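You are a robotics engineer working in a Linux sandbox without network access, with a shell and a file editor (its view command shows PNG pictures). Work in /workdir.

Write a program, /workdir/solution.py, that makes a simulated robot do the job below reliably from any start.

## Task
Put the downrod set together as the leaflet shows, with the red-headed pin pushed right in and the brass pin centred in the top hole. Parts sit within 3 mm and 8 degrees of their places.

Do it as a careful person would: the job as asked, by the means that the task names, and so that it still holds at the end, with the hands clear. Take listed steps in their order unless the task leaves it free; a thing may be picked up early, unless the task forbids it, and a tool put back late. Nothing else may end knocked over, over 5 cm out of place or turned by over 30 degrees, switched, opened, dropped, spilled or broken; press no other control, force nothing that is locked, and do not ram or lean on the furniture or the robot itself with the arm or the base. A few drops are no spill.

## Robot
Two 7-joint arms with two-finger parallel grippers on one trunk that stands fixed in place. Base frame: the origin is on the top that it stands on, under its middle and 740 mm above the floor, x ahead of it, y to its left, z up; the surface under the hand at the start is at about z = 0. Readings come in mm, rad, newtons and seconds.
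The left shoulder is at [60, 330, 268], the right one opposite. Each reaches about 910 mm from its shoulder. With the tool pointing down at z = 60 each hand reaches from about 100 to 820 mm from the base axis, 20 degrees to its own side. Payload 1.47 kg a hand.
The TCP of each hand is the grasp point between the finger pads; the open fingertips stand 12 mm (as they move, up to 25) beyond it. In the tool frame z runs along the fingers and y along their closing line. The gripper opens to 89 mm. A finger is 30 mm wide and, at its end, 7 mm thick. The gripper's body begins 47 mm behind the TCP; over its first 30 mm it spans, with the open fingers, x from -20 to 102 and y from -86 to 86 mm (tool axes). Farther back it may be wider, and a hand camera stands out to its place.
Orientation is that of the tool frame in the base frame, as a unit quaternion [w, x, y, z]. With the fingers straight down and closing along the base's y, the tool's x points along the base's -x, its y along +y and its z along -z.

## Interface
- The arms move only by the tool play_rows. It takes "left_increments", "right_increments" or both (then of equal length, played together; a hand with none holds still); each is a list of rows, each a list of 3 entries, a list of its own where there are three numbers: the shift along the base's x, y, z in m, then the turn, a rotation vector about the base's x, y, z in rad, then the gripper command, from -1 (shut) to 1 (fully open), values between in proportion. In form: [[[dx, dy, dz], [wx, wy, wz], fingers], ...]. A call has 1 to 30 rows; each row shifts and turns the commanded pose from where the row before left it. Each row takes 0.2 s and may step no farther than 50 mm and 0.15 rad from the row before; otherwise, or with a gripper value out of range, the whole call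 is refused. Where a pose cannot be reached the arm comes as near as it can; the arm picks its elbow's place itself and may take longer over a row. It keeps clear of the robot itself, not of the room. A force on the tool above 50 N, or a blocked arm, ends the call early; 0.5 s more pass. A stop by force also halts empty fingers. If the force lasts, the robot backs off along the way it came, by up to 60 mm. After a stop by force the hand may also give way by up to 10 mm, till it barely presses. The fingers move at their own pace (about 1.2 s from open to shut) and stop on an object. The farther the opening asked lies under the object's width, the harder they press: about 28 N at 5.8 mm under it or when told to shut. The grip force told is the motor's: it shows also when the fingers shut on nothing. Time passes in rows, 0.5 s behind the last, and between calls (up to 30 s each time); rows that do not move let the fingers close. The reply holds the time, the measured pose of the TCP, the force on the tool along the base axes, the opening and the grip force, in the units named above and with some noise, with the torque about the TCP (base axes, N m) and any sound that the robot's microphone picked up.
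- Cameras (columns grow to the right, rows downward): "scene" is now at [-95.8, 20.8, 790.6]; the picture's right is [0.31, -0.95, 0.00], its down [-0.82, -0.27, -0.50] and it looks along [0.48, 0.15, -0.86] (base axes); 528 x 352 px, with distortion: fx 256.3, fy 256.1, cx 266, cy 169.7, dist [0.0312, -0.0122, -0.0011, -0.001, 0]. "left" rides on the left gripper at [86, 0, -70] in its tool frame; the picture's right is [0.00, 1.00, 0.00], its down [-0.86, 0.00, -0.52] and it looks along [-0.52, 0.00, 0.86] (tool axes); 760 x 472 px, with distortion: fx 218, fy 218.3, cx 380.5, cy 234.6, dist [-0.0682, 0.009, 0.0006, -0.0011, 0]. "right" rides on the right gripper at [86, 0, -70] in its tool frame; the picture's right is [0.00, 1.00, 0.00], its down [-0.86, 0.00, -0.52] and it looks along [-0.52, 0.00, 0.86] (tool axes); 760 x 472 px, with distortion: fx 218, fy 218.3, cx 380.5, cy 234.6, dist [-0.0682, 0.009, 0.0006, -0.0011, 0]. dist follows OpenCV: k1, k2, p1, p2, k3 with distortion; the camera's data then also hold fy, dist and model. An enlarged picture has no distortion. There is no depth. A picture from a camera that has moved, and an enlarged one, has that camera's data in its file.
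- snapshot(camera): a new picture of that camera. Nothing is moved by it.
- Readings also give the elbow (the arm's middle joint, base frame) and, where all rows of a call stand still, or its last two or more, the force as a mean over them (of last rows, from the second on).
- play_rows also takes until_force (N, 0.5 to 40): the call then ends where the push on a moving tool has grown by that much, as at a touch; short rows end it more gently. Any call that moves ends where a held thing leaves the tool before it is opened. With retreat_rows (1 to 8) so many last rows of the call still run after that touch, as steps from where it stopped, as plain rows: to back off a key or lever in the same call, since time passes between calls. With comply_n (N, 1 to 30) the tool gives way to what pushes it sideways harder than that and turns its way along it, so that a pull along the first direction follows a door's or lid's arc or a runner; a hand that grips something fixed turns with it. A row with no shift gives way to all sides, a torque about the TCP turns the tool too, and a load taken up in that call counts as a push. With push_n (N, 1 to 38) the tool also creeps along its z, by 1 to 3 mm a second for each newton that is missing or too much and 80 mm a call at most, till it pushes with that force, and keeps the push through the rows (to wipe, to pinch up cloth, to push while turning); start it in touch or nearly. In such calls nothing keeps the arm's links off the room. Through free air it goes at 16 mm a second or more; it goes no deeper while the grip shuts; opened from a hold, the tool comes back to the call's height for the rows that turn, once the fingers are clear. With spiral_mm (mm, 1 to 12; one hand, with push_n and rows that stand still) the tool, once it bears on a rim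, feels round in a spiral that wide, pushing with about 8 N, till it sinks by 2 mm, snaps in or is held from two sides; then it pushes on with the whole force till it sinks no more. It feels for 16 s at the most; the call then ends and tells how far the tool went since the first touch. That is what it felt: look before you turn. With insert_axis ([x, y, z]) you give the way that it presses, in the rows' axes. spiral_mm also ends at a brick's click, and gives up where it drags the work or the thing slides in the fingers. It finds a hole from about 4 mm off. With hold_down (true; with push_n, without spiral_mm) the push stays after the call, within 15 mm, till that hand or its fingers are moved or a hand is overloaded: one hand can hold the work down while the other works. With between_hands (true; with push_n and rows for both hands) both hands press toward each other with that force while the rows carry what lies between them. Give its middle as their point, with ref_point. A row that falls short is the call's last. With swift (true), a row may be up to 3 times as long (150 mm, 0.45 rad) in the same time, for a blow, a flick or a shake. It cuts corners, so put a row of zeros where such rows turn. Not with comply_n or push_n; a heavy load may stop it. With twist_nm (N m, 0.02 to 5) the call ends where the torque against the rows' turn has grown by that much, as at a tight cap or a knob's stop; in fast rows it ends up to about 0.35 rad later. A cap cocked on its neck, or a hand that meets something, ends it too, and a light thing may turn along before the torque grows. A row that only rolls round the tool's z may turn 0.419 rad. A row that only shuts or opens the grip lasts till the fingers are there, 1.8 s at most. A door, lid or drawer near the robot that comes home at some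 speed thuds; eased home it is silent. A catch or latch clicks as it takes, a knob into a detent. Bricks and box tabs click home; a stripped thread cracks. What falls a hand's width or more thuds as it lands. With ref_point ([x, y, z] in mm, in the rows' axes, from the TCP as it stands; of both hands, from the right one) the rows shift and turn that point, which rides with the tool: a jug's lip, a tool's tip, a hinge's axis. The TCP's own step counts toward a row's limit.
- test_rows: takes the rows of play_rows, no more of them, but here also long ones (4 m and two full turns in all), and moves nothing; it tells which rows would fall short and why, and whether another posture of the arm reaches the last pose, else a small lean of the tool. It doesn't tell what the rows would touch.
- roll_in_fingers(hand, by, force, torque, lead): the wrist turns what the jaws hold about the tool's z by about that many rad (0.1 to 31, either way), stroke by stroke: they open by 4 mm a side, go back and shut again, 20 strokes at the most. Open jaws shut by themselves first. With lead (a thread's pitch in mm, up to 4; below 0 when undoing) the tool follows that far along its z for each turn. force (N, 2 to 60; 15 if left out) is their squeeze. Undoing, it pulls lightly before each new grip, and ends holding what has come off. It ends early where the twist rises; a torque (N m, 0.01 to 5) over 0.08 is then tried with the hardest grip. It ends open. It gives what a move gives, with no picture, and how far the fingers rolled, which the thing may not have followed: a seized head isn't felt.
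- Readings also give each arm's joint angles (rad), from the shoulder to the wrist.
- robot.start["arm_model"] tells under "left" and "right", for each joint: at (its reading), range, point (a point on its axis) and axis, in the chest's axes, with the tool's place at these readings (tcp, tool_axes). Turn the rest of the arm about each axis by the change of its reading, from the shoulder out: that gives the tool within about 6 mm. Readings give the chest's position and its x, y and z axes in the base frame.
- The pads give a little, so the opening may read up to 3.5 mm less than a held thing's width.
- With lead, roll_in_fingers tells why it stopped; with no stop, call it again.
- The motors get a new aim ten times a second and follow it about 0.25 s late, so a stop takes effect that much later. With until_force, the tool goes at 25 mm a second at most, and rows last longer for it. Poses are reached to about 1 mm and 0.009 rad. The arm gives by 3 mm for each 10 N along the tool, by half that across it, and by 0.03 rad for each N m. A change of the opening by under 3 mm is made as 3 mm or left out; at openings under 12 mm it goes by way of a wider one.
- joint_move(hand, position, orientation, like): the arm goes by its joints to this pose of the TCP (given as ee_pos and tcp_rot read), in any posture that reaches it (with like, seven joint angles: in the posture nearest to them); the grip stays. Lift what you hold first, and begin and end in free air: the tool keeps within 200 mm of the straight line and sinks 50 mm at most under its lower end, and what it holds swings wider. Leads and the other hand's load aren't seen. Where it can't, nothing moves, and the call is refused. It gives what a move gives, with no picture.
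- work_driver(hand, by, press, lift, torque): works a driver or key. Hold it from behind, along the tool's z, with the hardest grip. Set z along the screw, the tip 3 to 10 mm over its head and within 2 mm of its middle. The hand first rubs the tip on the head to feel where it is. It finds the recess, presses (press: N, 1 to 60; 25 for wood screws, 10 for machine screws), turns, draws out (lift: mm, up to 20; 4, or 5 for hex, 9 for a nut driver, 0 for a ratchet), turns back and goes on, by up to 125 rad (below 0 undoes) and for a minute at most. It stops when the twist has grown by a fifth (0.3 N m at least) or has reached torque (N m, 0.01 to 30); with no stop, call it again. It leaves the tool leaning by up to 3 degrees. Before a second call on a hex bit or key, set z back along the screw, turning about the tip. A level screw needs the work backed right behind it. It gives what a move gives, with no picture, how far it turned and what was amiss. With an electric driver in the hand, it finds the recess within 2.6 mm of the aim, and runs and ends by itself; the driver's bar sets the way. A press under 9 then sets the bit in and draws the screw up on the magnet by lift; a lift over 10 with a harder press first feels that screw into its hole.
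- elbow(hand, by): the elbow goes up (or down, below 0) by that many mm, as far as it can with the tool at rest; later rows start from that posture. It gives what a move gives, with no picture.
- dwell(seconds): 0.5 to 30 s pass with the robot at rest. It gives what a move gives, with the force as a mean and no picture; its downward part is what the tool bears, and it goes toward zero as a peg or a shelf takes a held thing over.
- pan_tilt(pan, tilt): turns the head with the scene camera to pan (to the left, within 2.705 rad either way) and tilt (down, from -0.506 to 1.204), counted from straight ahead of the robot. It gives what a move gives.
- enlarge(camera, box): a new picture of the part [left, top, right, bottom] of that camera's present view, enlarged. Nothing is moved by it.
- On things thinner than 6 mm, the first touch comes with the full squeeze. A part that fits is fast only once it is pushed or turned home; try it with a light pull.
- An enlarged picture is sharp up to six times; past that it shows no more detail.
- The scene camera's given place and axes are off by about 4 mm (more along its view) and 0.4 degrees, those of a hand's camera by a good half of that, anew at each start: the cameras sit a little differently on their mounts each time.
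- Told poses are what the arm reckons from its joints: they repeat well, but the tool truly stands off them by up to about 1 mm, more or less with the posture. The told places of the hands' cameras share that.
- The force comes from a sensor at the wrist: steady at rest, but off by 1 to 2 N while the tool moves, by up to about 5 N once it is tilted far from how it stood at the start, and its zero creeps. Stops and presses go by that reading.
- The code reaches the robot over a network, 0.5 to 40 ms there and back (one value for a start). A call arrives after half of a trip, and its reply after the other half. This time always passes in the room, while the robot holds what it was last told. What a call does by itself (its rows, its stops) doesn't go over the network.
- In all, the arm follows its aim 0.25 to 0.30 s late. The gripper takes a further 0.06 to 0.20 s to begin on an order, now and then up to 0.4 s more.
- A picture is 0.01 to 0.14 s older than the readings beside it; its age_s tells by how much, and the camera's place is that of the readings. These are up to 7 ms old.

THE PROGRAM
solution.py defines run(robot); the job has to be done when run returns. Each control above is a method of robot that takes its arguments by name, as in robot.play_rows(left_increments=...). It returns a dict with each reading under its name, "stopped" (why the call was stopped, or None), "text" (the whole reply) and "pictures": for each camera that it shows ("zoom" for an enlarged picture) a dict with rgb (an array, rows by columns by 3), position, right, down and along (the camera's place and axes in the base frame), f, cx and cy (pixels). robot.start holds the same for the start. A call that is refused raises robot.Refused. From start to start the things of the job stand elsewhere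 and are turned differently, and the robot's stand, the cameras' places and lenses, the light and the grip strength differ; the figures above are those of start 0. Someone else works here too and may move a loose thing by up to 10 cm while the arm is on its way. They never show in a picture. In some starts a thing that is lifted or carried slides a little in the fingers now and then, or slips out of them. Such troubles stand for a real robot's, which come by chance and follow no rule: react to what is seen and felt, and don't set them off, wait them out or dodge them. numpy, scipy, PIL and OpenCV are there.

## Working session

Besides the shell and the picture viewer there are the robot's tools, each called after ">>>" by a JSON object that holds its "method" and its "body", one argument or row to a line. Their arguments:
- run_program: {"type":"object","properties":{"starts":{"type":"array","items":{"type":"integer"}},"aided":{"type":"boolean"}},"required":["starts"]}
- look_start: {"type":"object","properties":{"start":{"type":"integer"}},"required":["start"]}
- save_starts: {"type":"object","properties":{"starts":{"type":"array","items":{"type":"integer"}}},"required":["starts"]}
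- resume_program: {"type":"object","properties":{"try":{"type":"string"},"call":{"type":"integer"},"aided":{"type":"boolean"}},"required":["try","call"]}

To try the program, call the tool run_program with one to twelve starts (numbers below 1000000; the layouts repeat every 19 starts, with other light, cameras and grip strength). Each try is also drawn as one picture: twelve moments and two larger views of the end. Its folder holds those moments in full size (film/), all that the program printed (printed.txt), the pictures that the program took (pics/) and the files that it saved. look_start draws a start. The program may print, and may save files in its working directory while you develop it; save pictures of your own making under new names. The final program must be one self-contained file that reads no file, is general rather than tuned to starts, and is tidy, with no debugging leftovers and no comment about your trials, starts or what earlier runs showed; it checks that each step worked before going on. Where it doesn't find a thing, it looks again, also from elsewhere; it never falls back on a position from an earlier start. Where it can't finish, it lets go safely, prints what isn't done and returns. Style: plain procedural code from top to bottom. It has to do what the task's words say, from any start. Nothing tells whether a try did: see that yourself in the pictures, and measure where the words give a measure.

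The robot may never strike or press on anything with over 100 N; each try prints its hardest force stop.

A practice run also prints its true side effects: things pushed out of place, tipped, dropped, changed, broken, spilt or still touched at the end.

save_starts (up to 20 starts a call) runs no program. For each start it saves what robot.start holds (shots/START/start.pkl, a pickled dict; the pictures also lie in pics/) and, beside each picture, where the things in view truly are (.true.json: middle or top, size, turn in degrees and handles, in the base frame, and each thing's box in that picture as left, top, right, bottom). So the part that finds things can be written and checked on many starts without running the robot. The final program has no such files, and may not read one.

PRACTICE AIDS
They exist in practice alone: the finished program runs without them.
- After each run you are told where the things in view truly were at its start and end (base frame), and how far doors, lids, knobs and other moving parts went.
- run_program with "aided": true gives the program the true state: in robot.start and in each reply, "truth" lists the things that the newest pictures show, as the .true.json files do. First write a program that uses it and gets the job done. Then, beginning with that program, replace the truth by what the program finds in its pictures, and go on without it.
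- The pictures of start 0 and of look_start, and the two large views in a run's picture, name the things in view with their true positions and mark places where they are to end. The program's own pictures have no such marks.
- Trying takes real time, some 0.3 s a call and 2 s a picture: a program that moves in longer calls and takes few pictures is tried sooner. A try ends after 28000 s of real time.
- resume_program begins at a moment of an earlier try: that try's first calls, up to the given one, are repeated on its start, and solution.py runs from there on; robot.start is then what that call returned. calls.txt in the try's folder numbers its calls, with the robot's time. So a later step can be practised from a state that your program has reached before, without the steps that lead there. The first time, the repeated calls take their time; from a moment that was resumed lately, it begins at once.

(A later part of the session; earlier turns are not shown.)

```bash
cd /workdir && wc -l src/*.py && sed -n 1,330p src/e_handling.py
```

```text
    94 src/a_head.py
   144 src/b_parts.py
   399 src/c_vision.py
   478 src/d_robot.py
   522 src/e_handling.py
   461 src/f_steps.py
  2098 total

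def scan(robot, hand):
    """Notes where the loose things in a wide picture are."""
    view = hand_view(hand, robot.enlarge(camera=hand, box=[180, 25, 580, 273])["pictures"]["zoom"])
    mask = open_table(view)
    tints = colours(view, mask)
    loose = [name for name in TITLES if name not in view["screens"]]
    seen = {}

    def shift(name, pose):
        return apart(middle_of(name, pose), middle_of(name, parts[name]))

    def plausible(name, pose):
        """A part is not where another is, and has only left its place if that can be seen to be empty."""
        for rival, place in seen.items():
            both = SHAPES[rival]["radius"] + SHAPES[name]["radius"]
            if rival not in PINS and apart(middle_of(name, pose), middle_of(rival, place)) < both - 16:
                return False
        return name not in parts or shift(name, pose) < 14 or (
            shift(name, pose) < 130 and in_picture(view, project(view, middle_of(name, parts[name])), 40))

    def accept(candidates):
        for score, name, pose in sorted(candidates, key=lambda found: -found[0] / USUAL_SCORE[found[1]]):
            if score > 0.78 * USUAL_SCORE[name] and name not in seen and plausible(name, pose):
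                seen[name] = pose

    candidates = find_standing(view, mask, tints, [name for name in loose if name in SIGNS])
    if "holder" not in world:
        candidates += find_rod(view, tints)
    mask[cv2.dilate(tints["blue"], np.ones((11, 11), np.uint8)) > 0] = 0
    for name in set(parts) - set(lost):
        blot(mask, view, skin_of(name, parts[name]), 4)
    for name in loose:
        if name in lost and name in SIGNS:
            candidates += find_fallen(view, mask, tints[SIGNS[name]["colour"]], name)
    accept(candidates)
    for name, pose in seen.items():
        blot(tints["red"], view, skin_of(name, pose), 2)
        blot(tints["gold"], view, skin_of(name, pose), 2)
    accept([found for name, tint in zip(PINS, ("red", "gold")) if name in loose
            for found in find_pin(view, tints[tint], name)])
    for name, pose in seen.items():
        if name not in measured or shift(name, pose) > 14:
            parts[name] = pose
            measured.discard(name)
    if "rod" in seen and upright(seen["rod"]) and apart(seen["rod"][0], world.get("holder", seen["rod"][0])) < 25:
        world["holder"] = seen["rod"][0]
    rest = find_rest(view, tints["blue"])
    if rest and (cameras[hand]["known"] or "rest" not in world):
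        world["rest"] = rest


def reluctance(hand, hands=SIDE):
    """A cost for changing to a hand, high if it is not among these or if its camera could not be checked."""
    unchecked = cameras[other(hand)]["known"] and not cameras[hand]["known"]
    return 4 * (hand in parked) + 60 * (unchecked or hand not in hands)


def hands_for(point):
    """The hands that may work at the point, the likelier first; one that holds something has to go on."""
    return list(held) or sorted(SIDE, key=lambda hand: apart(point, SHOULDER[hand]) + 50 * reluctance(hand))


def search(robot, names):
    """Looks over the table from one place after another until the named things are found."""
    names = set(names) - {load for load, _ in held.values()}
    places = [(*lost[name][:2], 260, twist) for name in names if name in lost for twist in (0, 1.5, -1.5)]
    places += [(350, y, 380, 0) for y in (0, 280, -280)]
    places += [(x, y, 260, twist) for twist in (0, 1.5) for x in (250, 430) for y in (-120, 120, -400, 400)]
    for x, y, z, twist in places:
        if all(name in parts or name in world for name in names):
            return
        place = np.array([x, y, z], float)
        for hand, back, more in itertools.product(hands_for(place), (0, 70), (0, 1.0, -1.0)):
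            away = unit(flat(place - SHOULDER[hand]))
            push = max(230 - apart(place, SHOULDER[hand]), -back)
            if go(robot, hand, (place + push * away, tool_axes(twist + more))):
                scan(robot, hand)
                break
    missing = [name for name in TITLES if name in names and name not in parts]
    for name in missing:
        lost.setdefault(name, np.array([350.0, 0.0, 0.0]))
    if missing:
        raise Setback("cannot find the " + ", the ".join(TITLES[name] for name in missing))


def sighting(robot, hand, name, margin):
    pose, shape = parts[name], SHAPES[name]
    if name == "rod" and upright(pose):
        return look(robot, hand, pose[0] + ROD_HOLE * pose[1][:, 2], 22 + margin)
    return look(robot, hand, middle_of(name, pose), max(shape["radius"], shape["height"] / 2) + margin)


def near_rest(point):
    return "rest" in world and apart(point, world["rest"][0]) < 75


def belly(name, pose):
    """The point on the underside of a lying pin where its weight bears."""
    along, radius = PIN_BELLIES[name]
    return pose[0] + along * pose[1][:, 2] - radius * UP


def floor_under(name, pose):
    """The height of what a pin lies on: the table or the plate of the pin rest."""
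    point, (_, _, length, width, plate) = belly(name, pose), REST_BLOCKS[0]
    if not near_rest(point):
        return 0.0
    x, y, _ = np.abs((point - world["rest"][0]) @ world["rest"][1])
    return plate if (x < length and y < width) or point[2] > 0.6 * plate else 0.0


def settled(name, pose):
    """The pose without the small errors that leave a part sunk in, or a pin hovering or slightly aslant."""
    if name not in PINS:
        return shifted(pose, UP * max(-skin_of(name, pose)[:, 2].min(), 0))
    for slope in (0, RED_SLOPE) if name == "red" else (0,):
        direction = unit(unit(flat(pose[1][:, 2])) + slope * UP)
        if direction @ pose[1][:, 2] > np.cos(0.045):
            pose = middle_of(name, pose) - direction * SHAPES[name]["height"] / 2, axes_along(direction)
    hover = belly(name, pose)[2] - floor_under(name, pose)
    return shifted(pose, -hover * UP) if hover < 1.5 else pose


def measure(name, views):
    """Refines a loose part's pose from close views. If it is not there, forgets it and returns False."""
    pose, height = parts[name], SHAPES[name]["height"]
    if name in PINS:
        pose, score = fit(name, views[:1], pose, [6, 6, 0, 0, 0, 0.15], 12, pivot=height / 2)
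        if len(views) > 1:
            pose, score = fit(name, views, pose, [4, 4, 4, 0.1, 0.1, 0], 8, frame=pose[1], pivot=height / 2)
        elif near_rest(middle_of(name, pose)):
            rest, likeness = fit("rest", views, world["rest"], [2, 2, 0, 0, 0, 0.02], 5)
            world["rest"] = rest if likeness > 0.35 else world["rest"]
    elif not upright(pose) or (name in lost and name != "rod"):
        pose, score = any_attitude(name, views, middle_of(name, pose), bearing(pose[1][:, 2]), 12, [pose])
    if name not in PINS and upright(pose):
        rise = 2.0 * (name == "rod")
        standing = pose[0] if rise else flat(pose[0]), turn(UP * bearing(pose[1][:, 0]))
        pose, score = fit(name, views[-1:], standing, [8, 8, rise, 0, 0, 0], 12)
        if SHAPES[name]["holes"]:
            pose, score = fit(name, views[-1:], spun(name, views, pose), [2, 2, rise / 4, 0, 0, 0.05], 1)
    if min(score, match(name, views[-1], pose, 0)["score"]) < 0.5 * USUAL_SCORE[name]:
        forget(name)
        return False
    parts[name] = settled(name, pose)
    measured.add(name)
    return True


# ---------------------------------------------------------------- picking up and putting down

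def standing_grasps(name, origin, axes):
    width, tips = GRIPS[name]
    yaws = np.radians(np.arange(0, 360, 15))
    if name == "rod":
        yaws = bearing(axes[:, 0]) + np.radians([0, 15, -15, 30, -30, 180, 165, 195, 150, 210])
    for yaw, pitch in itertools.product(yaws, (0, 0.2, 0.35, 0.5, -0.3)):
        tool = tool_axes(yaw, pitch)
        edge = 0 if name in ("cup", "rod") else 8 * np.sign(pitch)
        contact = origin + UP * (tips + (16 - abs(edge)) * abs(np.sin(pitch)))
        for side in (CUP_WALL, -CUP_WALL) if name == "cup" else (0,):
            yield dict(pose=(contact - tool @ [edge, side, fingertip(width)], tool), width=width, gap=width + 19,
                       cost=(60 if name in ("cup", "rod") else 25) * abs(pitch), direct=True)


def pin_grasps(name, origin, axes):
    """A direct grasp holds the rear end only, with the rest of the pin standing out under the camera.

    A pinch tells where along the pin the pads press, how far that is from their middle, and the hand's lean."""
    if name == "red":
        leans = [(0, 0), (0, 0.2), (0, -0.2), (0.3, 0), (-0.3, 0), (0.3, 0.15), (0.3, -0.15), (0, 0.45), (0, -0.45)]
        pinches = [(44, edge, *lean) for edge in (10, -10) for lean in leans] + [(44, 0, 0, 0)]
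        places = (7, 15, 23, 31, 42)
    else:
        pinches = [(37.5, edge, 0, 0) for edge in (11.5, -11.5, 13, -13)]
        places = (7, 14, 21)
    pinches += [(along, edge, 0, 0) for along in places for edge in (13, 0, -13)]
    pinches += [(along, 13.5 * np.sign(pitch), pitch, 0) for along in places for pitch in (0.35, 0.7, -0.35, -0.7)]
    head = origin + np.vstack([circle(6.5, z, 8) for z in (36, 43, 50)]) @ axes.T
    for (along, edge, pitch, roll), toward, spare in itertools.product(pinches, (-1, 1), (12, 7)):
        width = 13 if name == "red" and along > RED_SHAFT else 6
        slope = -np.arcsin(toward * axes[2, 2]) + (RED_SLOPE * toward if name == "red" else 0)
        tool = tool_axes(bearing(toward * axes[:, 2]), slope + pitch, roll)
        contact = origin + along * axes[:, 2]
        floor = REST_BLOCKS[0][4] if contact[2] > width / 2 + 1.8 and near_rest(contact) else 0
        outer = (width + spare) / 2 + 7
        corners = block((-15 - edge, 15 - edge), (-outer, outer), (0, 0), gap=99)
        depth = min(5, contact[2] - floor - 0.7 + (corners @ tool[2]).min())
        tips = contact - tool @ [edge, 0, -depth]
        x, _, z = ((head - tips) @ tool).T
        if depth > 1.1 and not (name == "red" and width < 13 and ((np.abs(x) < 16.5) & (z < 1)).any()):
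            direct = along > 36 and 0 < edge < 12 and toward < 0 and pitch <= 0
            yield dict(pose=(tips - fingertip(width) * tool[:, 2], tool), width=width, gap=width + spare, direct=direct,
                       cost=30 * np.hypot(pitch, roll) + 35 * (not direct) + (12 - spare) + 5 * (abs(edge) > 12))


def fallen_grasps(name, origin, axes):
    """Grasps across the widest section, leaning so that the hand can then turn the part towards upright."""
    if name not in WAISTS:
        raise Setback(f"the {TITLES[name]} lies so that the fingers cannot take it")
    width, along = WAISTS[name]
    axis, contact = axes[:, 2], origin + along * axes[:, 2]
    yaws = np.arange(12) * np.pi / 6 if axis[2] < -0.98 else bearing(axis) + np.array([0, np.pi])
    sideways = [(0, 22), (0, 11)] + ([] if axis[2] < -0.98 else [(0.35, 11), (-0.35, 11)])
    for yaw, pitch, (roll, spare) in itertools.product(yaws, (0.75, 0.6, 0.45, 0.3, 0, -0.3, -0.6, -0.9), sideways):
        tool, gap = turn(roll * axis) @ tool_axes(yaw, pitch), min(width + spare, 88.5)
        slant = np.arctan2(axis @ tool[:, 0], -axis @ tool[:, 2])
        depth = min(9, (contact[2] - 1 - np.abs(tool[2, :2]) @ [16, gap / 2 + 7]) / -tool[2, 2])
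        cost = 40 * max(slant - 1, -slant - 0.6, 0) + 15 * abs(pitch) + 25 * abs(roll) + 22 - spare
        yield dict(pose=(contact - tool[:, 2] * (fingertip(width) - depth), tool), width=width, gap=gap,
                   direct=False, cost=np.inf if depth < 2 else cost)


def grasps(name):
    """The ways to take hold of a part, each with its pose, the pose above it, its room and its cost."""
    kind = pin_grasps if name in PINS else standing_grasps if upright(parts[name]) else fallen_grasps
    either_way = name in ("rod", "ring", "brass") and not upright(parts[name])
    poses = [parts[name], reversed_pose(name, parts[name])] if either_way else [parts[name]]
    options, obstacles = [dict(grasp, part=pose) for pose in poses for grasp in kind(name, *pose)], obstacles_but(name)
    top = skin_of(name, parts[name])[:, 2].max()
    for grasp in options:
        pose = grasp["pose"]
        grasp["above"] = shifted(pose, UP * max(top + 55 - pose[0][2], 45))
        grasp["room"] = -np.inf
        if grasp["cost"] < np.inf and min(strain(hand, pose) for hand in SIDE) < np.inf:
            shut = hand_points(grasp["width"])
            points = np.vstack([hand_points(grasp["gap"]), shut[shut[:, 2] > 0]])
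            floor = min(pose[0][2] + (points @ pose[1][2]).min() + 0.5, 4)
            grasp["room"] = clearance([shifted(pose, UP * z) for z in (0, 12, 30, 60)], points,
                                      obstacles[obstacles[:, 6] > floor])
        grasp["cost"] += 0.8 * max(16 - grasp["room"], 0) + 8 * max(3 - grasp["room"], 0) + 60 * (grasp["room"] < 1)
        grasp["cost"] += 25 * sum(unlike(pose, tried) < 8 for tried in botched)
    return options


def first_reached(robot, options):
    """Goes to the goal of the cheapest option that can be reached, and returns that option or None.

    An option is a dict with a cost, the hand, its goal and the poses that are to follow (then)."""
    failed = []
    for option in sorted(options, key=lambda option: option["cost"]):
        hand, goal = option["hand"], option["goal"]
        if option["cost"] == np.inf or len(failed) > 90:
            break
        if any(hand == tried and np.linalg.norm(goal[0] - pose[0]) < 30
               and np.linalg.norm(turn_between(pose[1], goal[1]) * [3, 3, 1]) < 0.4 for tried, pose in failed):
            continue
        jaws[hand] = option.get("gap", jaws[hand])
        if go(robot, hand, goal, option["then"]):
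            return option
        failed.append((hand, goal))
    return None


def approach(robot, name, hands, aside):
    """Takes a hand over the best grasp that it can reach, or high up to one side of it."""
    options = []
    for grasp, hand, side in itertools.product(grasps(name), SIDE, (60, -60) if aside else (0,)):
        goal = shifted(grasp["above"], 100 * aside * UP + side * flat(grasp["pose"][1][:, 1]))
        cost = grasp["cost"] + strain(hand, grasp["pose"]) + reluctance(hand, hands)
        cost += 0.1 * strain(hand, goal) if aside else 0.02 * min(unlike(goal, aim[hand]), 300)
        options.append(dict(grasp, cost=cost, hand=hand, goal=goal, then=[grasp["above"], grasp["pose"]], grasp=grasp))
    option = first_reached(robot, options)
    if option is None:
        forget(name)
        raise Setback(f"no hand can reach the {TITLES[name]}")
    return option["hand"], option["grasp"]


def close_in(robot, name, hands):
    """Looks at a part from aside and from over its best grasp, until that grasp stays the best.

    Returns the hand and the grasp, or None if the part is not where it was thought to be."""
    expected = middle_of(name, parts[name])
    hand, _ = approach(robot, name, hands, aside=True)
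    scan(robot, hand)
    views = [sighting(robot, hand, name, 18)]
    if apart(middle_of(name, parts[name]), expected) > 25 or not measure(name, views):
        return None
    for patience in (10, 20, 40, np.inf):
        hand, planned = approach(robot, name, hands, aside=False)
        views.append(sighting(robot, hand, name, 15))
        if not measure(name, views):
            return None
        grasp = min(grasps(name), key=lambda grasp: unlike(grasp["pose"], planned["pose"]))
        if unlike(grasp["pose"], planned["pose"]) < 20 and grasp["cost"] < planned["cost"] + patience:
            return hand, grasp
    return None


def pick(robot, name, hands=SIDE):
    """Takes hold of a loose part, if possible with one of these hands, and lifts it; returns the hand."""
    for hand in SIDE:
        unwind(robot, hand)
    for _ in range(7):
        search(robot, [name])
        hand, grasp = close_in(robot, name, hands) or (None, None)
        if hand and grasp["room"] > 1:
            take(robot, hand, name, grasp)
            return hand
        if hand and not make_room(robot, name, [grasp["pose"]], hand_points(grasp["gap"])):
            rake(robot, name)
    raise Setback(f"could not get to the {TITLES[name]}")


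def take(robot, hand, name, grasp):
    move(robot, hand, grasp["above"])
    way_out[hand] = grasp["above"]
    measured.discard(name)
    botched.append(grasp["pose"])
    if not feel(robot, hand, grasp["pose"], force=6) and aim[hand][0][2] > grasp["pose"][0][2] + 1.5:
        raise Setback(f"the fingers touched something above the {TITLES[name]}")
    if name in PINS and grasp["width"] < 10:
        feel(robot, hand, shifted(grasp["pose"], -2.5 * UP), force=2.5, step=0.5)
    width = grip(robot, hand, 0.0)
    if not -3.5 < width - grasp["width"] < 3 or width < 1.5:
        jaws[hand] = grasp["gap"]
        raise Setback(f"the fingers closed to {width:.0f} mm, not on the {TITLES[name]}")
    origin, axes = relative(pose_of(hand), grasp["part"])
    if name != "cup":
        origin, axes = origin * [1, 0, 1], align(axes[:, 2], unit(axes[:, 2] * [1, 0, 1])) @ axes
    held[hand] = name, (origin, axes)
    holds[hand] = dict(width=width, direct=grasp["direct"])
    del parts[name]
    lost.pop(name, None)
    botched.clear()
    way_out[hand] = shifted(aim[hand], 45 * UP)
    back_off(robot, hand)
```

```bash
cd /workdir && sed -n 330,522p src/e_handling.py
```

```text
def fit_load(robot, hand, view=None):
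    """Measures how the held part sits in the fingers now. False if it does not look as it should."""
    name, seat = held[hand]
    shape = SHAPES[name]
    if not cameras[hand]["known"]:
        return True
    if view is None:
        middle = middle_of(name, compose(pose_of(hand), seat))
        view = look(robot, hand, middle, max(shape["radius"], shape["height"] / 2) + 14)
    spread = dict(red=[1.5, 0.3, 1, 0, 0.04, 0.01], brass=[1.5, 0.3, 1, 0, 0.04, 0.01], cup=[3, 3, 3, 0.05, 0.06, 0],
                  rod=[2, 0.5, 3, 0.005, 0.04, 0.04]).get(name, [3, 0.7, 3, 0.01, 0.06, 0])
    pivot = (np.array([0, 0, 20]) - seat[0]) @ seat[1][:, 2]
    origin, axes = compose(view["tool"], seat)
    frame, sight, best = view["tool"][1], unit(middle_of(name, (origin, axes)) - view["eye"]), 0.0
    slides = (0,) if name in PINS else (0, 5, -5, 10, -10, 15)
    for swivel, slide in itertools.product((0, 0.12, -0.12, 0.3, -0.3), slides):
        turned = turn(swivel * frame[:, 1]) @ axes
        guess = origin + (axes - turned)[:, 2] * pivot + slide * sight, turned
        reach = np.array([4 if name == "cup" else 1.5, 13 if slide else 8])
        pose, score = fit(name, [view], guess, spread, reach, frame, pivot)
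        if score > max(best, 0.6 * USUAL_SCORE[name]):
            held[hand], best = (name, relative(view["tool"], pose)), score
        if best > 0.82 * USUAL_SCORE[name]:
            break
    return best > 0


def measure_load(robot, hand, view=None):
    if not fit_load(robot, hand, view):
        raise Setback(f"the {TITLES[held[hand][0]]} does not sit in the fingers as it should")


def tool_for(seat, axes, origin, direction):
    """The tool's pose, turned as little as may be from axes, that puts its load's origin and z there."""
    axes = align(axes @ seat[1][:, 2], direction) @ axes
    return origin - axes @ seat[0], axes


def let_go(robot, hand, by=12.0):
    name, seat = held.pop(hand)
    parts[name] = compose(pose_of(hand), seat)
    grip(robot, hand, now[hand + "_grip_width"] + by)


def free_spots(name, near):
    """Spots on the table, with their costs, where a part has room around it and both hands can work at it."""
    spots, obstacles = block((140, 470), (-300, 300), (0, 0), gap=10), obstacles_but(name)
    if "coupling" in measured and "red" not in fitted:
        origin, axes = parts["coupling"]
        obstacles = np.vstack([obstacles, (*origin[:2], bearing(axes[:, 0]), 100, 30, 0, SOCKET_TOP)])
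    if name == "coupling" and "brass" in parts:
        obstacles = np.vstack([obstacles, (*middle_of("brass", parts["brass"])[:2], 0, 0, 0, 30, SOCKET_TOP)])
    free = np.minimum((box_gaps(spots, obstacles) + np.where(obstacles[:, 6] < 30, 25, 0)).min(1),
                      leaflet_gap(spots) - 15)
    origin, axes = world["leaflet"]
    on_table = [pose[0] for pose in parts.values()] + list(SHOULDER.values())
    on_table += [origin + side * axes[:, 1] * LEAFLET_WIDTH / 2 for side in (1, -1)]
    hull = cv2.convexHull(np.array(on_table)[:, :2].astype(np.float32))
    outside = np.array([-cv2.pointPolygonTest(hull, (float(x), float(y)), True) for x, y, _ in spots])
    reach = np.array([np.linalg.norm(spots - shoulder, axis=1) for shoulder in SHOULDER.values()])
    cost = (-np.minimum(free, 135) + 2 * np.maximum(outside + 10, 0) + np.maximum(240 - reach.min(0), 0)
            + 0.6 * np.maximum(reach.max(0) - 560, 0) + 0.5 * np.maximum(220 - np.linalg.norm(spots, axis=1), 0)
            + 0.04 * np.linalg.norm(spots - flat(near), axis=1))
    chosen = []
    while len(chosen) < 10:
        chosen.append((spots[cost.argmin()], cost.min()))
        cost[np.linalg.norm(spots - chosen[-1][0], axis=1) < 40] = np.inf
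    return chosen


def righting(hand):
    """The pitch of the hand at which its load is as it would rest on the table."""
    name, seat = held[hand]
    slant = np.arctan2(seat[1][0, 2], -seat[1][2, 2])
    return np.sign(slant) * dict(red=np.pi / 2 - RED_SLOPE, brass=np.pi / 2).get(name, 0.0) - slant


def resting(hand, spot, yaw, limit):
    """The tool's pose that sets its load down at the spot, righted as far as a pitch within the limit does that.

    Also tells how far the load has yet to sink from there, where the hand would meet the table first."""
    name, seat = held[hand]
    axes, points = tool_axes(yaw, np.clip(righting(hand), -limit, limit)), hand_points(gap_of(hand) + 10)
    load = -(skin_of(name, seat) @ axes[2]).min()
    height = max(load + 0.3, (np.where(points[:, 2] > -40, 0.6, 6) - points @ axes[2]).max())
    return (flat(spot - axes @ middle_of(name, seat)) + height * UP, axes), height - load


def put_down(robot, hand, rating=None):
    """Sets the held part on a free spot; one that had fallen over as near to upright as the table allows.

    rating tells a further cost for a spot and a bearing of the part's x; pins are laid along the base's x."""
    fit_load(robot, hand)
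    name, seat = held[hand]
    along, needed = bearing((tool_axes(0) @ seat[1])[:, 2 if name in PINS else 0]), abs(righting(hand))
    limits = [np.pi] + [limit for limit in (1.42, 1.3, 1.1, 0.9, 0.7, 0.5) if limit < needed]
    options, points, obstacles = [], hand_points(gap_of(hand) + 10), obstacles_but()
    for (spot, cramped), angle in itertools.product(free_spots(name, aim[hand][0]), np.arange(12) * np.pi / 12):
        rated = 0.6 * cramped + (rating(spot, angle) if rating else 0)
        for way, limit in itertools.product((angle, angle + np.pi), limits):
            goal, sink = resting(hand, spot, way - along, limit)
            askew, tilt = dict(brass=abs(np.sin(way)), red=abs(way - np.pi)).get(name, 0), max(needed - limit, 0)
            falls_back = tilt > 2.1
            cost = (rated + strain(hand, goal) + 25 * askew + sink
                    + dict(rod=300, ball=25).get(name, 70) * tilt + 150 * falls_back)
            if cost < np.inf and sink < 14 and clearance([goal], points, obstacles) > 6:
                options.append(dict(cost=cost, hand=hand, goal=shifted(goal, 55 * UP), then=[goal],
                                    plan=(spot, way - along, limit), tilt=tilt))
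    option = first_reached(robot, options)
    if option is None:
        raise Setback(f"there is no place to put the {TITLES[name]}")
    fit_load(robot, hand)
    goal, sink = resting(hand, *option["plan"])
    way_out[hand] = shifted(goal, 60 * UP)
    move(robot, hand, shifted(goal, 50 * UP))
    if not feel(robot, hand, goal, force=4) and aim[hand][0][2] > goal[0][2] + 5:
        barred.append((hand, goal))
        raise Setback(f"the {TITLES[name]} met something above the table")
    let_go(robot, hand, 10)
    back_off(robot, hand)
    if option["tilt"] > 0 or sink > 3.5:
        forget(name)


def make_room(robot, name, poses, points):
    """Moves the loose part that is most in the way of a hand in these poses; False if there is none."""
    loose = [rival for rival in parts if rival not in fitted + [name]]
    placed = np.vstack([origin + points @ axes.T for origin, axes in poses])
    rooms = [box_gaps(placed, np.array(boxes_of(rival, parts[rival]))).min() for rival in loose]
    if min(rooms, default=30) > 10 or world.get("clearing"):
        return False
    world["clearing"] = True
    try:
        put_down(robot, pick(robot, loose[np.argmin(rooms)]))
    finally:
        world["clearing"] = False
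    return True


def rakes(name):
    """The ways to push a low part 40 mm along the table with the tips of the shut fingers."""
    skin, middle, points = skin_of(name, parts[name]), middle_of(name, parts[name]), hand_points(0)
    if skin[:, 2].min() > 18 or skin[:, 2].max() > 100:
        return
    floor, obstacles = floor_under(name, parts[name]) if name in PINS else 0.0, obstacles_but(name)
    obstacles = obstacles[obstacles[:, 6] > floor]
    leans = [(0, 0), (0.4, 0), (0.75, 0), (-0.4, 0), (-0.7, 0), (0, 0.4), (0, -0.4), (0, 0.7), (0, -0.7)]
    faces = [(0, 0), (np.pi, 0), *itertools.product((np.pi / 2, -np.pi / 2), (0, 11, -11))]
    for angle in bearing(parts[name][1][:, 2]) + np.arange(12) * np.pi / 6:
        way = heading(angle)
        gaps = [box_gaps(skin + way * far, obstacles).min() for far in (0, 10, 20, 30, 40)]
        if min(gaps) < min(gaps[0], 2) - 1:
            continue
        for (yaw, aside), lean in itertools.product(faces, leans):
            axes = tool_axes(angle + yaw, *lean)
            hand = points @ axes.T
            hand -= hand[hand[:, 2] < hand[:, 2].min() + 1].mean(0)
            rear = ((skin - middle) @ way).min() - (hand[hand[:, 2] < np.ptp(skin[:, 2]) + 2] @ way).max() - 3
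            tips = flat(middle) + rear * way + aside * np.cross(UP, way) + (floor + 1.2) * UP
            start = tips + hand[0] - axes @ points[0], axes
            poses = [shifted(start, by) for by in (-70 * axes[:, 2], -30 * axes[:, 2], 0, 20 * way, 43 * way)]
            room = clearance(poses, points, obstacles[obstacles[:, 6] > floor + 1])
            if room > 2:
                yield dict(goal=poses[0], then=poses[2:], gap=0.0,
                           cost=10 * np.hypot(*lean) + 0.5 * abs(aside) - 2 * min(room, 10) - (gaps[-1] - gaps[0]))


def rake(robot, name):
    """Pushes a part that the fingers cannot get round out into the open."""
    option = first_reached(robot, [dict(way, hand=hand, cost=way["cost"] + strain(hand, way["goal"]) + reluctance(hand))
                                   for way in rakes(name) for hand in SIDE])
    if option is None:
        raise Setback(f"there is no room to take the {TITLES[name]}")
    hand, (start, _, end) = option["hand"], option["then"]
    way_out[hand] = aim[hand]
    forget(name)
    if feel(robot, hand, start, force=4) or aim[hand][0][2] < start[0][2] + 1.5:
        feel(robot, hand, shifted(aim[hand], end[0] - start[0]), force=6, step=3)
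        way_out[hand] = shifted(aim[hand], option["goal"][0] - start[0] - 0.1 * (end[0] - start[0]))
    back_off(robot, hand)


def fetch(robot, name, hands=SIDE):
    """Gets the part into one of these hands, held so that it can be fitted; returns that hand."""
    for _ in range(7):
        for hand in list(held):
            if held[hand][0] == name and holds[hand]["direct"] and reluctance(hand, hands) < 60:
                return hand
            put_down(robot, hand)
        pick(robot, name, hands)
    raise Setback(f"could not get the right hold of the {TITLES[name]}")
```

```bash
cd /workdir && cat src/f_steps.py
```

```text
# ---------------------------------------------------------------- the steps of the leaflet

def begin(robot):
    """Draws both arms in, finds the leaflet and then the parts."""
    for store in (now, aim, jaws, cameras, held, holds, way_out, parked, baulked, botched, barred,
                  parts, measured, lost, fitted, world):
        store.clear()
    now.update(robot.start)
    for hand in SIDE:
        aim[hand], jaws[hand] = pose_of(hand), 20.0
        cameras[hand] = dict(lens=plain_view(robot.start["pictures"][hand]), known=False,
                             tilt=np.zeros(3), shift=np.zeros(3), mount=np.zeros(6))
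    for hand, side in SIDE.items():
        origin, axes = aim[hand]
        untwist = turn(-UP * side * now[hand + "_joint angles"][6] / 3)
        move(robot, hand, (flat(origin) + 360 * UP, untwist @ axes))
        azimuth = bearing(origin - SHOULDER[hand])
        drawn_in = SHOULDER[hand] + 220 * heading(azimuth) + 360 * UP, tool_axes(azimuth + 1.4 * side)
        play(robot, hand, swing(hand, aim[hand], drawn_in))
    sightings = []
    for pan in (0.0, 0.45, -0.45):
        robot.pan_tilt(pan=pan, tilt=0.9)
        picture = robot.enlarge(camera="scene", box=[66, 30, 462, 294])["pictures"]["zoom"]
        sightings.append(find_leaflet(plain_view(picture)))
        world["leaflet"], score = max(sightings, key=lambda found: found[1])
        if score > 0.6:
            break
    if score < 0.45:
        del world["leaflet"]
        raise Setback("cannot find the leaflet")
    for hand in SIDE:
        park(robot, hand)


def tool_at(name, seat, hole, depth, side):
    """The tool's pose that holds a pin's tip this far past the middle of a hole, from one end and at one roll."""
    way = side[0] * hole[1]
    tip = hole[0] + depth * way + UP * PIN_HOLES[name]["aim"]
    return tool_for(seat, tool_axes(bearing(way), 0, side[1]), tip, -way)


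def lanes(name, seat, hole):
    """The ways in which a hand can bring a pin to a hole, with their poses, their room and their cost.

    Only loose parts may stand in them."""
    wall, home, points = PIN_HOLES[name]["wall"], PIN_HOLES[name]["home"], hand_points(23 if name == "red" else 16)
    fixed, loose = obstacles_but(*parts), obstacles_but(name, "coupling", "rod", *fitted)
    found = []
    for side in itertools.product((1, -1), PIN_HOLES[name]["rolls"]):
        poses = [tool_at(name, seat, hole, depth, side) for depth in (-wall - PIN_HOLES[name]["lead"], -wall, home)]
        if clearance(poses, points, fixed) > 4:
            room = clearance(poses, points, loose)
            for hand in SIDE:
                cost = strain(hand, poses[0]) + 10 * abs(side[1]) + 20 - np.clip(room, 0, 20) + 25 * (room < 4)
                found.append(dict(hand=hand, side=side, poses=poses, points=points, room=room, cost=cost))
    return [lane for lane in found if lane["cost"] < np.inf and reluctance(lane["hand"]) < 60]


def awkwardness(spot, angle):
    """A cost for building the set at this spot with its holes at this bearing: how well the pins can get in."""
    total = 0.0
    for name, hole in PIN_HOLES.items():
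        ways = lanes(name, hole["hold"], (spot + hole["height"] * UP, heading(angle)))
        best = sorted(min([lane["cost"] for lane in ways if lane["hand"] == hand], default=np.inf) for hand in SIDE)
        total += best[0] + 0.4 * min(best[1], 80)
    return total


def set_coupling(robot):
    """Stands the coupling where both hands have room to work, and checks the cameras on it."""
    placer = fetch(robot, "coupling")
    put_down(robot, placer, awkwardness)
    if "coupling" not in parts:
        raise Setback("the coupling does not stand upright yet")
    seen = calibrate(robot, placer)
    if not (seen and cameras[other(placer)]["known"]):
        seen |= calibrate(robot, other(placer))
    if not seen:
        raise Setback("neither hand can get round the coupling")
    if awkwardness(flat(parts["coupling"][0]), bearing(parts["coupling"][1][:, 0])) == np.inf:
        raise Setback("the coupling does not stand with its cross hole where the hands can get at it")
    measured.add("coupling")


def fit_rod(robot):
    """Stands the rod in the socket with its lower hole in line with the socket's."""
    if "coupling" not in measured:
        set_coupling(robot)
    hand = fetch(robot, "rod")
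    if "coupling" not in measured:
        raise Setback("the coupling has been moved")

    def seats():
        """The tool's poses with the rod's foot on the socket's floor, for either way round."""
        socket, rod = parts["coupling"], compose(aim[hand], held[hand][1])
        angle = bearing(socket[1][:, 0]) - bearing(rod[1][:, 0])
        foot = flat(socket[0]) + SOCKET_FLOOR * UP
        return [tool_for(held[hand][1], turn(UP * (angle + half)) @ aim[hand][1], foot, UP) for half in (0, np.pi)]

    entry = SOCKET_TOP - SOCKET_FLOOR
    if not any(go(robot, hand, shifted(seat, UP * (entry + 32)), then=[seat])
               for seat in sorted(seats(), key=lambda pose: strain(hand, pose))):
        raise Setback("the rod cannot be brought over the coupling")
    measure_load(robot, hand)
    feel(robot, hand, shifted(min(seats(), key=lambda pose: unlike(pose, aim[hand])), UP * (entry + 12)), force=4)
    view = look(robot, hand, parts["coupling"][0] + 35 * UP, 48)
    refit_coupling(view)
    measure_load(robot, hand, view)
    seat = min(seats(), key=lambda pose: unlike(pose, aim[hand]))
    way_out[hand] = shifted(seat, UP * (entry + 25))
    try:
        lower(robot, hand, seat, entry, 0.5)
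        let_go(robot, hand, 20)
    finally:
        if hand not in held:
            parts["rod"] = flat(parts["coupling"][0]) + SOCKET_FLOOR * UP, parts["coupling"][1]
            fitted.extend(["coupling", "rod"])
    back_off(robot, hand)


def check_rod(robot):
    try:
        hand = measure_set(robot, 0.0)
        refit_coupling(look(robot, hand, parts["coupling"][0] + 15 * UP, 44))
        askew = wrap(2 * (bearing(parts["rod"][1][:, 0]) - bearing(parts["coupling"][1][:, 0]))) / 2
        if abs(askew) > 0.06 or abs(parts["rod"][0][2] - SOCKET_FLOOR) > 1.8:
            raise Setback(f"the rod's holes are {np.degrees(askew):.0f} degrees off, or it is not down")
    except Setback:
        fitted.clear()
        raise


def lower(robot, hand, seat, entry, short):
    """Lowers the load straight to short mm over the seat; it enters its mate entry mm over it."""
    for aside in [(0, 0), (1.2, 0), (-1.2, 0), (0, 1.2), (0, -1.2)]:
        line = shifted(seat, np.append(aside, 0))
        feel(robot, hand, shifted(line, UP * (entry + 5)), force=4)
        if feel(robot, hand, shifted(line, UP * (entry - 8)), force=4, step=1.5):
            feel(robot, hand, shifted(seat, UP * short), force=5)
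            if aim[hand][0][2] < seat[0][2] + short + 3:
                return
        move(robot, hand, shifted(aim[hand], UP * (seat[0][2] + entry + 5 - aim[hand][0][2])), step=10)
    raise Setback(f"the {TITLES[held[hand][0]]} would not go down")


def rod_top():
    return flat(parts["rod"][0]) + (SOCKET_FLOOR + ROD_LENGTH) * UP


def refit_coupling(view):
    """Measures the coupling again; what is fitted in it goes with it."""
    before = parts["coupling"]
    pose, score = fit("coupling", [view], before, [4, 4, 0.3, 0, 0, 0.05], 8)
    if score < 0.6 * USUAL_SCORE["coupling"]:
        measured.discard("coupling")
        raise Setback("the coupling is not where it was left")
    for name in fitted:
        parts[name] = shifted(parts[name], flat(pose[0] - before[0]))
    parts["coupling"] = pose


def refit_rod(view, twist):
    """Measures the rod's upper end again; the rest of the set goes with it."""
    before = rod_top() - ROD_LENGTH * UP, parts["rod"][1]
    pose, score = fit("rod", [view], before, [4, 4, 0.5, 0.008, 0.008, twist], 10, pivot=ROD_LENGTH)
    if score < 0.55 * USUAL_SCORE["rod"]:
        raise Setback("the rod is not where it was left")
    foot = pose[0] + ROD_LENGTH * (pose[1][:, 2] - UP)
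    for name in fitted:
        parts[name] = shifted(parts[name], flat(foot - before[0]))
    parts["rod"] = foot, turn(UP * bearing(pose[1][:, 0]))


def measure_set(robot, facing):
    """Looks down on the set, the camera turned by facing from the line of the holes; returns the hand used."""
    yaw = bearing(parts["rod"][1][:, 0]) + facing
    options = []
    for hand, half, more in itertools.product(SIDE, (0, np.pi), (0, 0.45, -0.45)):
        goal = rod_top() + 48 * UP, tool_axes(yaw + half + more)
        cost = strain(hand, goal) + 3 * reluctance(hand) + 20 * abs(more) + 0.02 * min(unlike(goal, aim[hand]), 300)
        options.append(dict(cost=cost, hand=hand, goal=goal, then=[], gap=max(jaws[hand], 50.0)))
    option = first_reached(robot, options)
    if option is None:
        raise Setback("no hand can get over the set")
    refit_rod(look(robot, option["hand"], rod_top() - 15 * UP, 34), 0 if facing else 0.08)
    return option["hand"]


def thread(robot, name):
    """Slides a part down the rod as far as the hand can follow, and lets it go."""
    hand = fetch(robot, name)
    distance = max(SHAPES[below]["radius"] for below in fitted) + SHAPES[name]["radius"] + 5

    def seated(axes):
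        return tool_for(held[hand][1], axes, flat(rod_top()) + SEATS[name] * UP, UP)

    def tight(tool):
        """Whether the opened hand would meet the rod or the part that was fitted last."""
        points, (origin, axes) = hand_points(gap_of(hand) + 12), relative(parts[fitted[-1]], tool)
        return (clearance([tool], points, np.array(boxes_of("rod", parts["rod"]))) < 4
                or gap_to(SHAPES[fitted[-1]], origin + points @ axes.T).min() < 1)

    def gap_over(seat):
        """How far over its seat the part has to be let go."""
        return max([0.7] + [z + 2 for z in range(0, 90, 2) if tight(shifted(seat, UP * z))])

    options = []
    for yaw in np.arange(12) * np.pi / 6:
        axes = turn(UP * (yaw - yaw_of(aim[hand][1]))) @ aim[hand][1]
        beside = tool_for(held[hand][1], axes, rod_top() + 25 * UP - distance * heading(yaw), UP)
        lowest = shifted(seated(axes), UP * gap_over(seated(axes)))
        room = clearance([lowest], hand_points(gap_of(hand) + 12), obstacles_but(*fitted))
        options.append(dict(cost=strain(hand, lowest) + strain(hand, beside) - room if room > 2 else np.inf,
                            hand=hand, goal=beside, then=[shifted(lowest, 100 * UP), lowest]))
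    if first_reached(robot, options) is None:
        raise Setback(f"the {TITLES[name]} cannot be brought over the rod")
    refit_rod(look(robot, hand, rod_top() - 15 * UP, 34), 0)
    measure_load(robot, hand)
    seat, entry = seated(aim[hand][1]), rod_top()[2] - SEATS[name]
    way_out[hand] = shifted(seat, UP * (entry + 25))
    try:
        move(robot, hand, way_out[hand], step=20)
        lower(robot, hand, seat, entry - dict(cover=32).get(name, 0), gap_over(seat))
        let_go(robot, hand)
        way_out[hand] = flat(seat[0]) + UP * (rod_top()[2] + 48), seat[1]
    finally:
        if hand not in held:
            parts[name] = flat(rod_top()) + SEATS[name] * UP, LEVEL
            fitted.append(name)
    back_off(robot, hand)


def check_seat(robot, name):
    """Looks, from more sides if need be, whether a part is down on its seat."""
    for facing in (0.0, np.pi / 2, np.pi / 4):
        view = sighting(robot, measure_set(robot, facing), name, 12)
        pose, score = fit(name, [view], parts[name], [1, 1, 5, 0.03, 0.03, 0], 8)
        if score > 0.56 * USUAL_SCORE[name] and abs(pose[0][2] - SEATS[name]) < 2.5 and pose[1][2, 2] > np.cos(0.1):
            return
    forget(name)
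    raise Setback(f"the {TITLES[name]} is not on its seat")


def hole_of(name):
    """The middle and the direction of a pin's hole."""
    origin, axes = parts["coupling" if name == "red" else "rod"]
    return flat(origin) + PIN_HOLES[name]["height"] * UP, axes[:, 0]


def refit_hole(robot, hand, name, way):
    """Looks at a pin's hole and the held pin together, and measures the hole again; returns the view."""
    pin = compose(pose_of(hand), held[hand][1])
    ends = pin[0] + SHAPES[name]["height"] * pin[1][:, 2], hole_of(name)[0] + (PIN_HOLES[name]["wall"] + 6) * way
    view = look(robot, hand, np.mean(ends, 0), max(apart(*ends) / 2, 46 if name == "red" else 38))
    if name == "red":
        refit_coupling(view)
    else:
        refit_rod(view, 0)
    return view


def steady_force(robot, hand, goal):
    """Makes a short move and returns the force at rest after it."""
    play(robot, hand, straight(aim[hand], goal) + [goal] * 2)
    return np.array(now[hand + "_mean force"], float)


def feed(robot, hand, name, way):
    """Feeds a pin in by short steps that give way to what pushes it aside; returns how deep its tip gets.

    The set stands loose, so a pin that is stuck shows by pushing it along."""
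    home = PIN_HOLES[name]["home"] + (0.5 if name == "red" else 0.0)

    def depth():
        return (compose(pose_of(hand), held[hand][1])[0] - hole_of(name)[0]) @ way

    free = steady_force(robot, hand, aim[hand])
    push, stalls = np.zeros(3), 0
    for _ in range(20):
        before = depth()
        for _ in range(3):
            aside = push - way * (way @ push)
            aside[2] -= np.clip(aside[2], 0, 0.6)
            aside *= np.linalg.norm(aside) > 0.45
            ahead = 0.0 if way @ push < -0.7 and aside.any() else np.clip(home - depth(), 0, 1.6)
            push = steady_force(robot, hand, shifted(aim[hand], ahead * way + np.clip(0.3 * aside, -0.6, 0.6))) - free
        refit_hole(robot, hand, name, way)
        stalls = stalls + 1 if depth() < before + 1.5 else 0
        if depth() > home - 0.7 or stalls >= (2 if depth() > home - 4 else 3):
            break
    return depth()


def fit_pin(robot, name):
    """Slides a pin into its hole, at least so far that it stays there."""
    wall, home = PIN_HOLES[name]["wall"], PIN_HOLES[name]["home"]
    ways = [lane for lane in lanes(name, PIN_HOLES[name]["hold"], hole_of(name)) if lane["hand"] not in baulked]
    if not ways:
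        baulked.clear()
        raise Setback(f"no hand can bring the {TITLES[name]} to its hole")
    best = min(ways, key=lambda lane: lane["cost"])
    if best["room"] < 4:
        for hand in list(held):
            put_down(robot, hand)
        make_room(robot, name, best["poses"], best["points"])
        raise Setback(f"a part stood in the way of the {TITLES[name]}")
    hand = fetch(robot, name, {lane["hand"] for lane in ways if lane["room"] >= 4})
    option = first_reached(robot, [dict(lane, goal=shifted(lane["poses"][0], 50 * UP * (name == "red")),
                                        then=lane["poses"])
                                   for lane in lanes(name, held[hand][1], hole_of(name))
                                   if lane["hand"] == hand and lane["room"] > 2
                                   and clearance(lane["poses"], lane["points"], obstacles_but()) > 0.2])
    if option is None:
        baulked.add(hand)
        raise Setback(f"the {hand} hand cannot bring the {TITLES[name]} to its hole")
    way, way_out[hand] = option["side"][0] * hole_of(name)[1], aim[hand]
    if not feel(robot, hand, option["poses"][0], force=4):
        raise Setback(f"something stands in the way of the {TITLES[name]}")
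    way_out[hand] = aim[hand]

    def tool(depth):
        return tool_at(name, held[hand][1], hole_of(name), depth, option["side"])

    for depth in (-wall - 8, -wall - 3):
        measure_load(robot, hand, refit_hole(robot, hand, name, way))
        move(robot, hand, tool(depth), step=8)
    try:
        if feed(robot, hand, name, way) < (-5 if name == "red" else 12):
            move(robot, hand, shifted(aim[hand], way * (way @ (tool(-wall - 8)[0] - aim[hand][0]))), step=2)
            refit_hole(robot, hand, name, way)
            raise Setback(f"the {TITLES[name]} would not go through its hole")
        let_go(robot, hand, 10)
        way_out[hand] = shifted(aim[hand], -22 * way)
    finally:
        if hand not in held:
            parts[name] = hole_of(name)[0] + home * way, axes_along(-way)
            fitted.append(name)
    back_off(robot, hand)
    baulked.clear()


def pin_offset(robot, name):
    """The hand that looked, how far a pin in its hole has yet to go, and the direction of its tip."""
    for facing in (np.pi / 2, np.pi / 2 + 0.6):
        hand = measure_set(robot, facing)
        view = look(robot, hand, hole_of(name)[0], 58 if name == "red" else 42)
        if name == "red":
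            refit_coupling(view)
            view["screens"]["coupling"] = parts["coupling"]
        (middle, axis), home = hole_of(name), PIN_HOLES[name]["home"]
        way = -axis * np.sign(axis @ parts[name][1][:, 2])
        frame = axes_along(-way)
        pose, score = max((fit(name, [view], (middle + (home - short) * way, frame), [0.3, 0.3, 2, 0.02, 0.04, 0], 1,
                               frame, pivot=home) for short in range(-6, 34, 3)),
                          key=lambda result: result[1])
        if score > 0.65 * USUAL_SCORE[name]:
            parts[name] = pose
            return hand, home - (pose[0] - middle) @ way, way
    forget(name)
    raise Setback(f"the {TITLES[name]} is not in its hole")


def check_pin(robot, name):
    """Measures how deep a pin is in, and pushes it with the edge of the shut fingers until it is right."""
    for _ in range(4):
        hand, short, way = pin_offset(robot, name)
        if short < 1.0 if name == "red" else abs(short) < 1.2:
            return
        middle, home = hole_of(name)[0], PIN_HOLES[name]["home"]
        way = way * np.sign(short)
        end = middle - way * (SHAPES[name]["height"] - home - (1.0 if name == "red" else 0.0))
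        options = []
        for half, roll in itertools.product((0, np.pi), (0.0, 0.6, -0.6)):
            axes = tool_axes(bearing(way) + half, 0, roll)
            pushed = end - 15 * way - axes @ [0, 3.5, fingertip(0) - 6], axes
            if clearance([pushed], hand_points(0), obstacles_but(name)) > 1:
                options.append(dict(cost=strain(hand, pushed) + 10 * abs(roll), hand=hand, gap=0.0,
                                    goal=shifted(pushed, -way * (abs(short) + 9)), then=[pushed]))
        option = first_reached(robot, options)
        if option is None:
            break
        way_out[hand] = aim[hand]
        feel(robot, hand, option["then"][0], force=6, step=1.5)
        back_off(robot, hand)
    raise Setback(f"the {TITLES[name]} is still {abs(short):.1f} mm from its place")


def retreat(robot):
    """Backs off after a setback, opening empty fingers first."""
    for hand in list(way_out):
        grip(robot, hand, jaws[hand])
        back_off(robot, hand)


def recover(robot, keep):
    """Backs off, looks round and finds what is lost. What is held is put down unless it is to be kept."""
    retreat(robot)
    for hand in set(SIDE) - parked:
        if go(robot, hand, (flat(aim[hand][0]) + UP * max(aim[hand][0][2], 280), aim[hand][1])):
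            scan(robot, hand)
    search(robot, set(lost))
    for hand in [] if keep else list(held):
        put_down(robot, hand)


def do_step(robot, name):
    if name == "coupling":
        search(robot, [*TITLES, "rest"])
        set_coupling(robot)
    elif name == "rod":
        if name not in fitted:
            fit_rod(robot)
        check_rod(robot)
    elif name in PINS:
        if name not in fitted:
            fit_pin(robot, name)
        check_pin(robot, name)
    else:
        if name not in fitted:
            thread(robot, name)
        check_seat(robot, name)


def finish(robot):
    """Lets go safely of whatever is still held and takes both hands away."""
    for attempt in range(3):
        try:
            retreat(robot)
            for hand in list(held) if attempt == 0 else []:
                put_down(robot, hand)
            for hand in list(held):
                feel(robot, hand, (flat(aim[hand][0]), aim[hand][1]))
                way_out[hand] = shifted(aim[hand], 60 * UP)
                let_go(robot, hand)
                back_off(robot, hand)
            for hand in SIDE:
                park(robot, hand)
            return
        except (Setback, robot.Refused) as setback:
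            print(setback)


def run(robot):
    to_do, failures = list(TITLES), 0
    try:
        begin(robot)
    except (Setback, robot.Refused) as setback:
        print(f"Nothing is done: {setback}")
        return
    while to_do and failures < 9:
        try:
            if failures:
                recover(robot, keep=failures % 3 != 2)
            do_step(robot, to_do[0])
            to_do, failures = to_do[1:], 0
        except (Setback, robot.Refused) as setback:
            print(f"{TITLES[to_do[0]]}: {setback}")
            failures += 4 if str(setback).startswith("cannot find") else 1
    finish(robot)
    print("Not done: " + ", ".join(TITLES[name] for name in to_do) if to_do else "The downrod set is together.")
```

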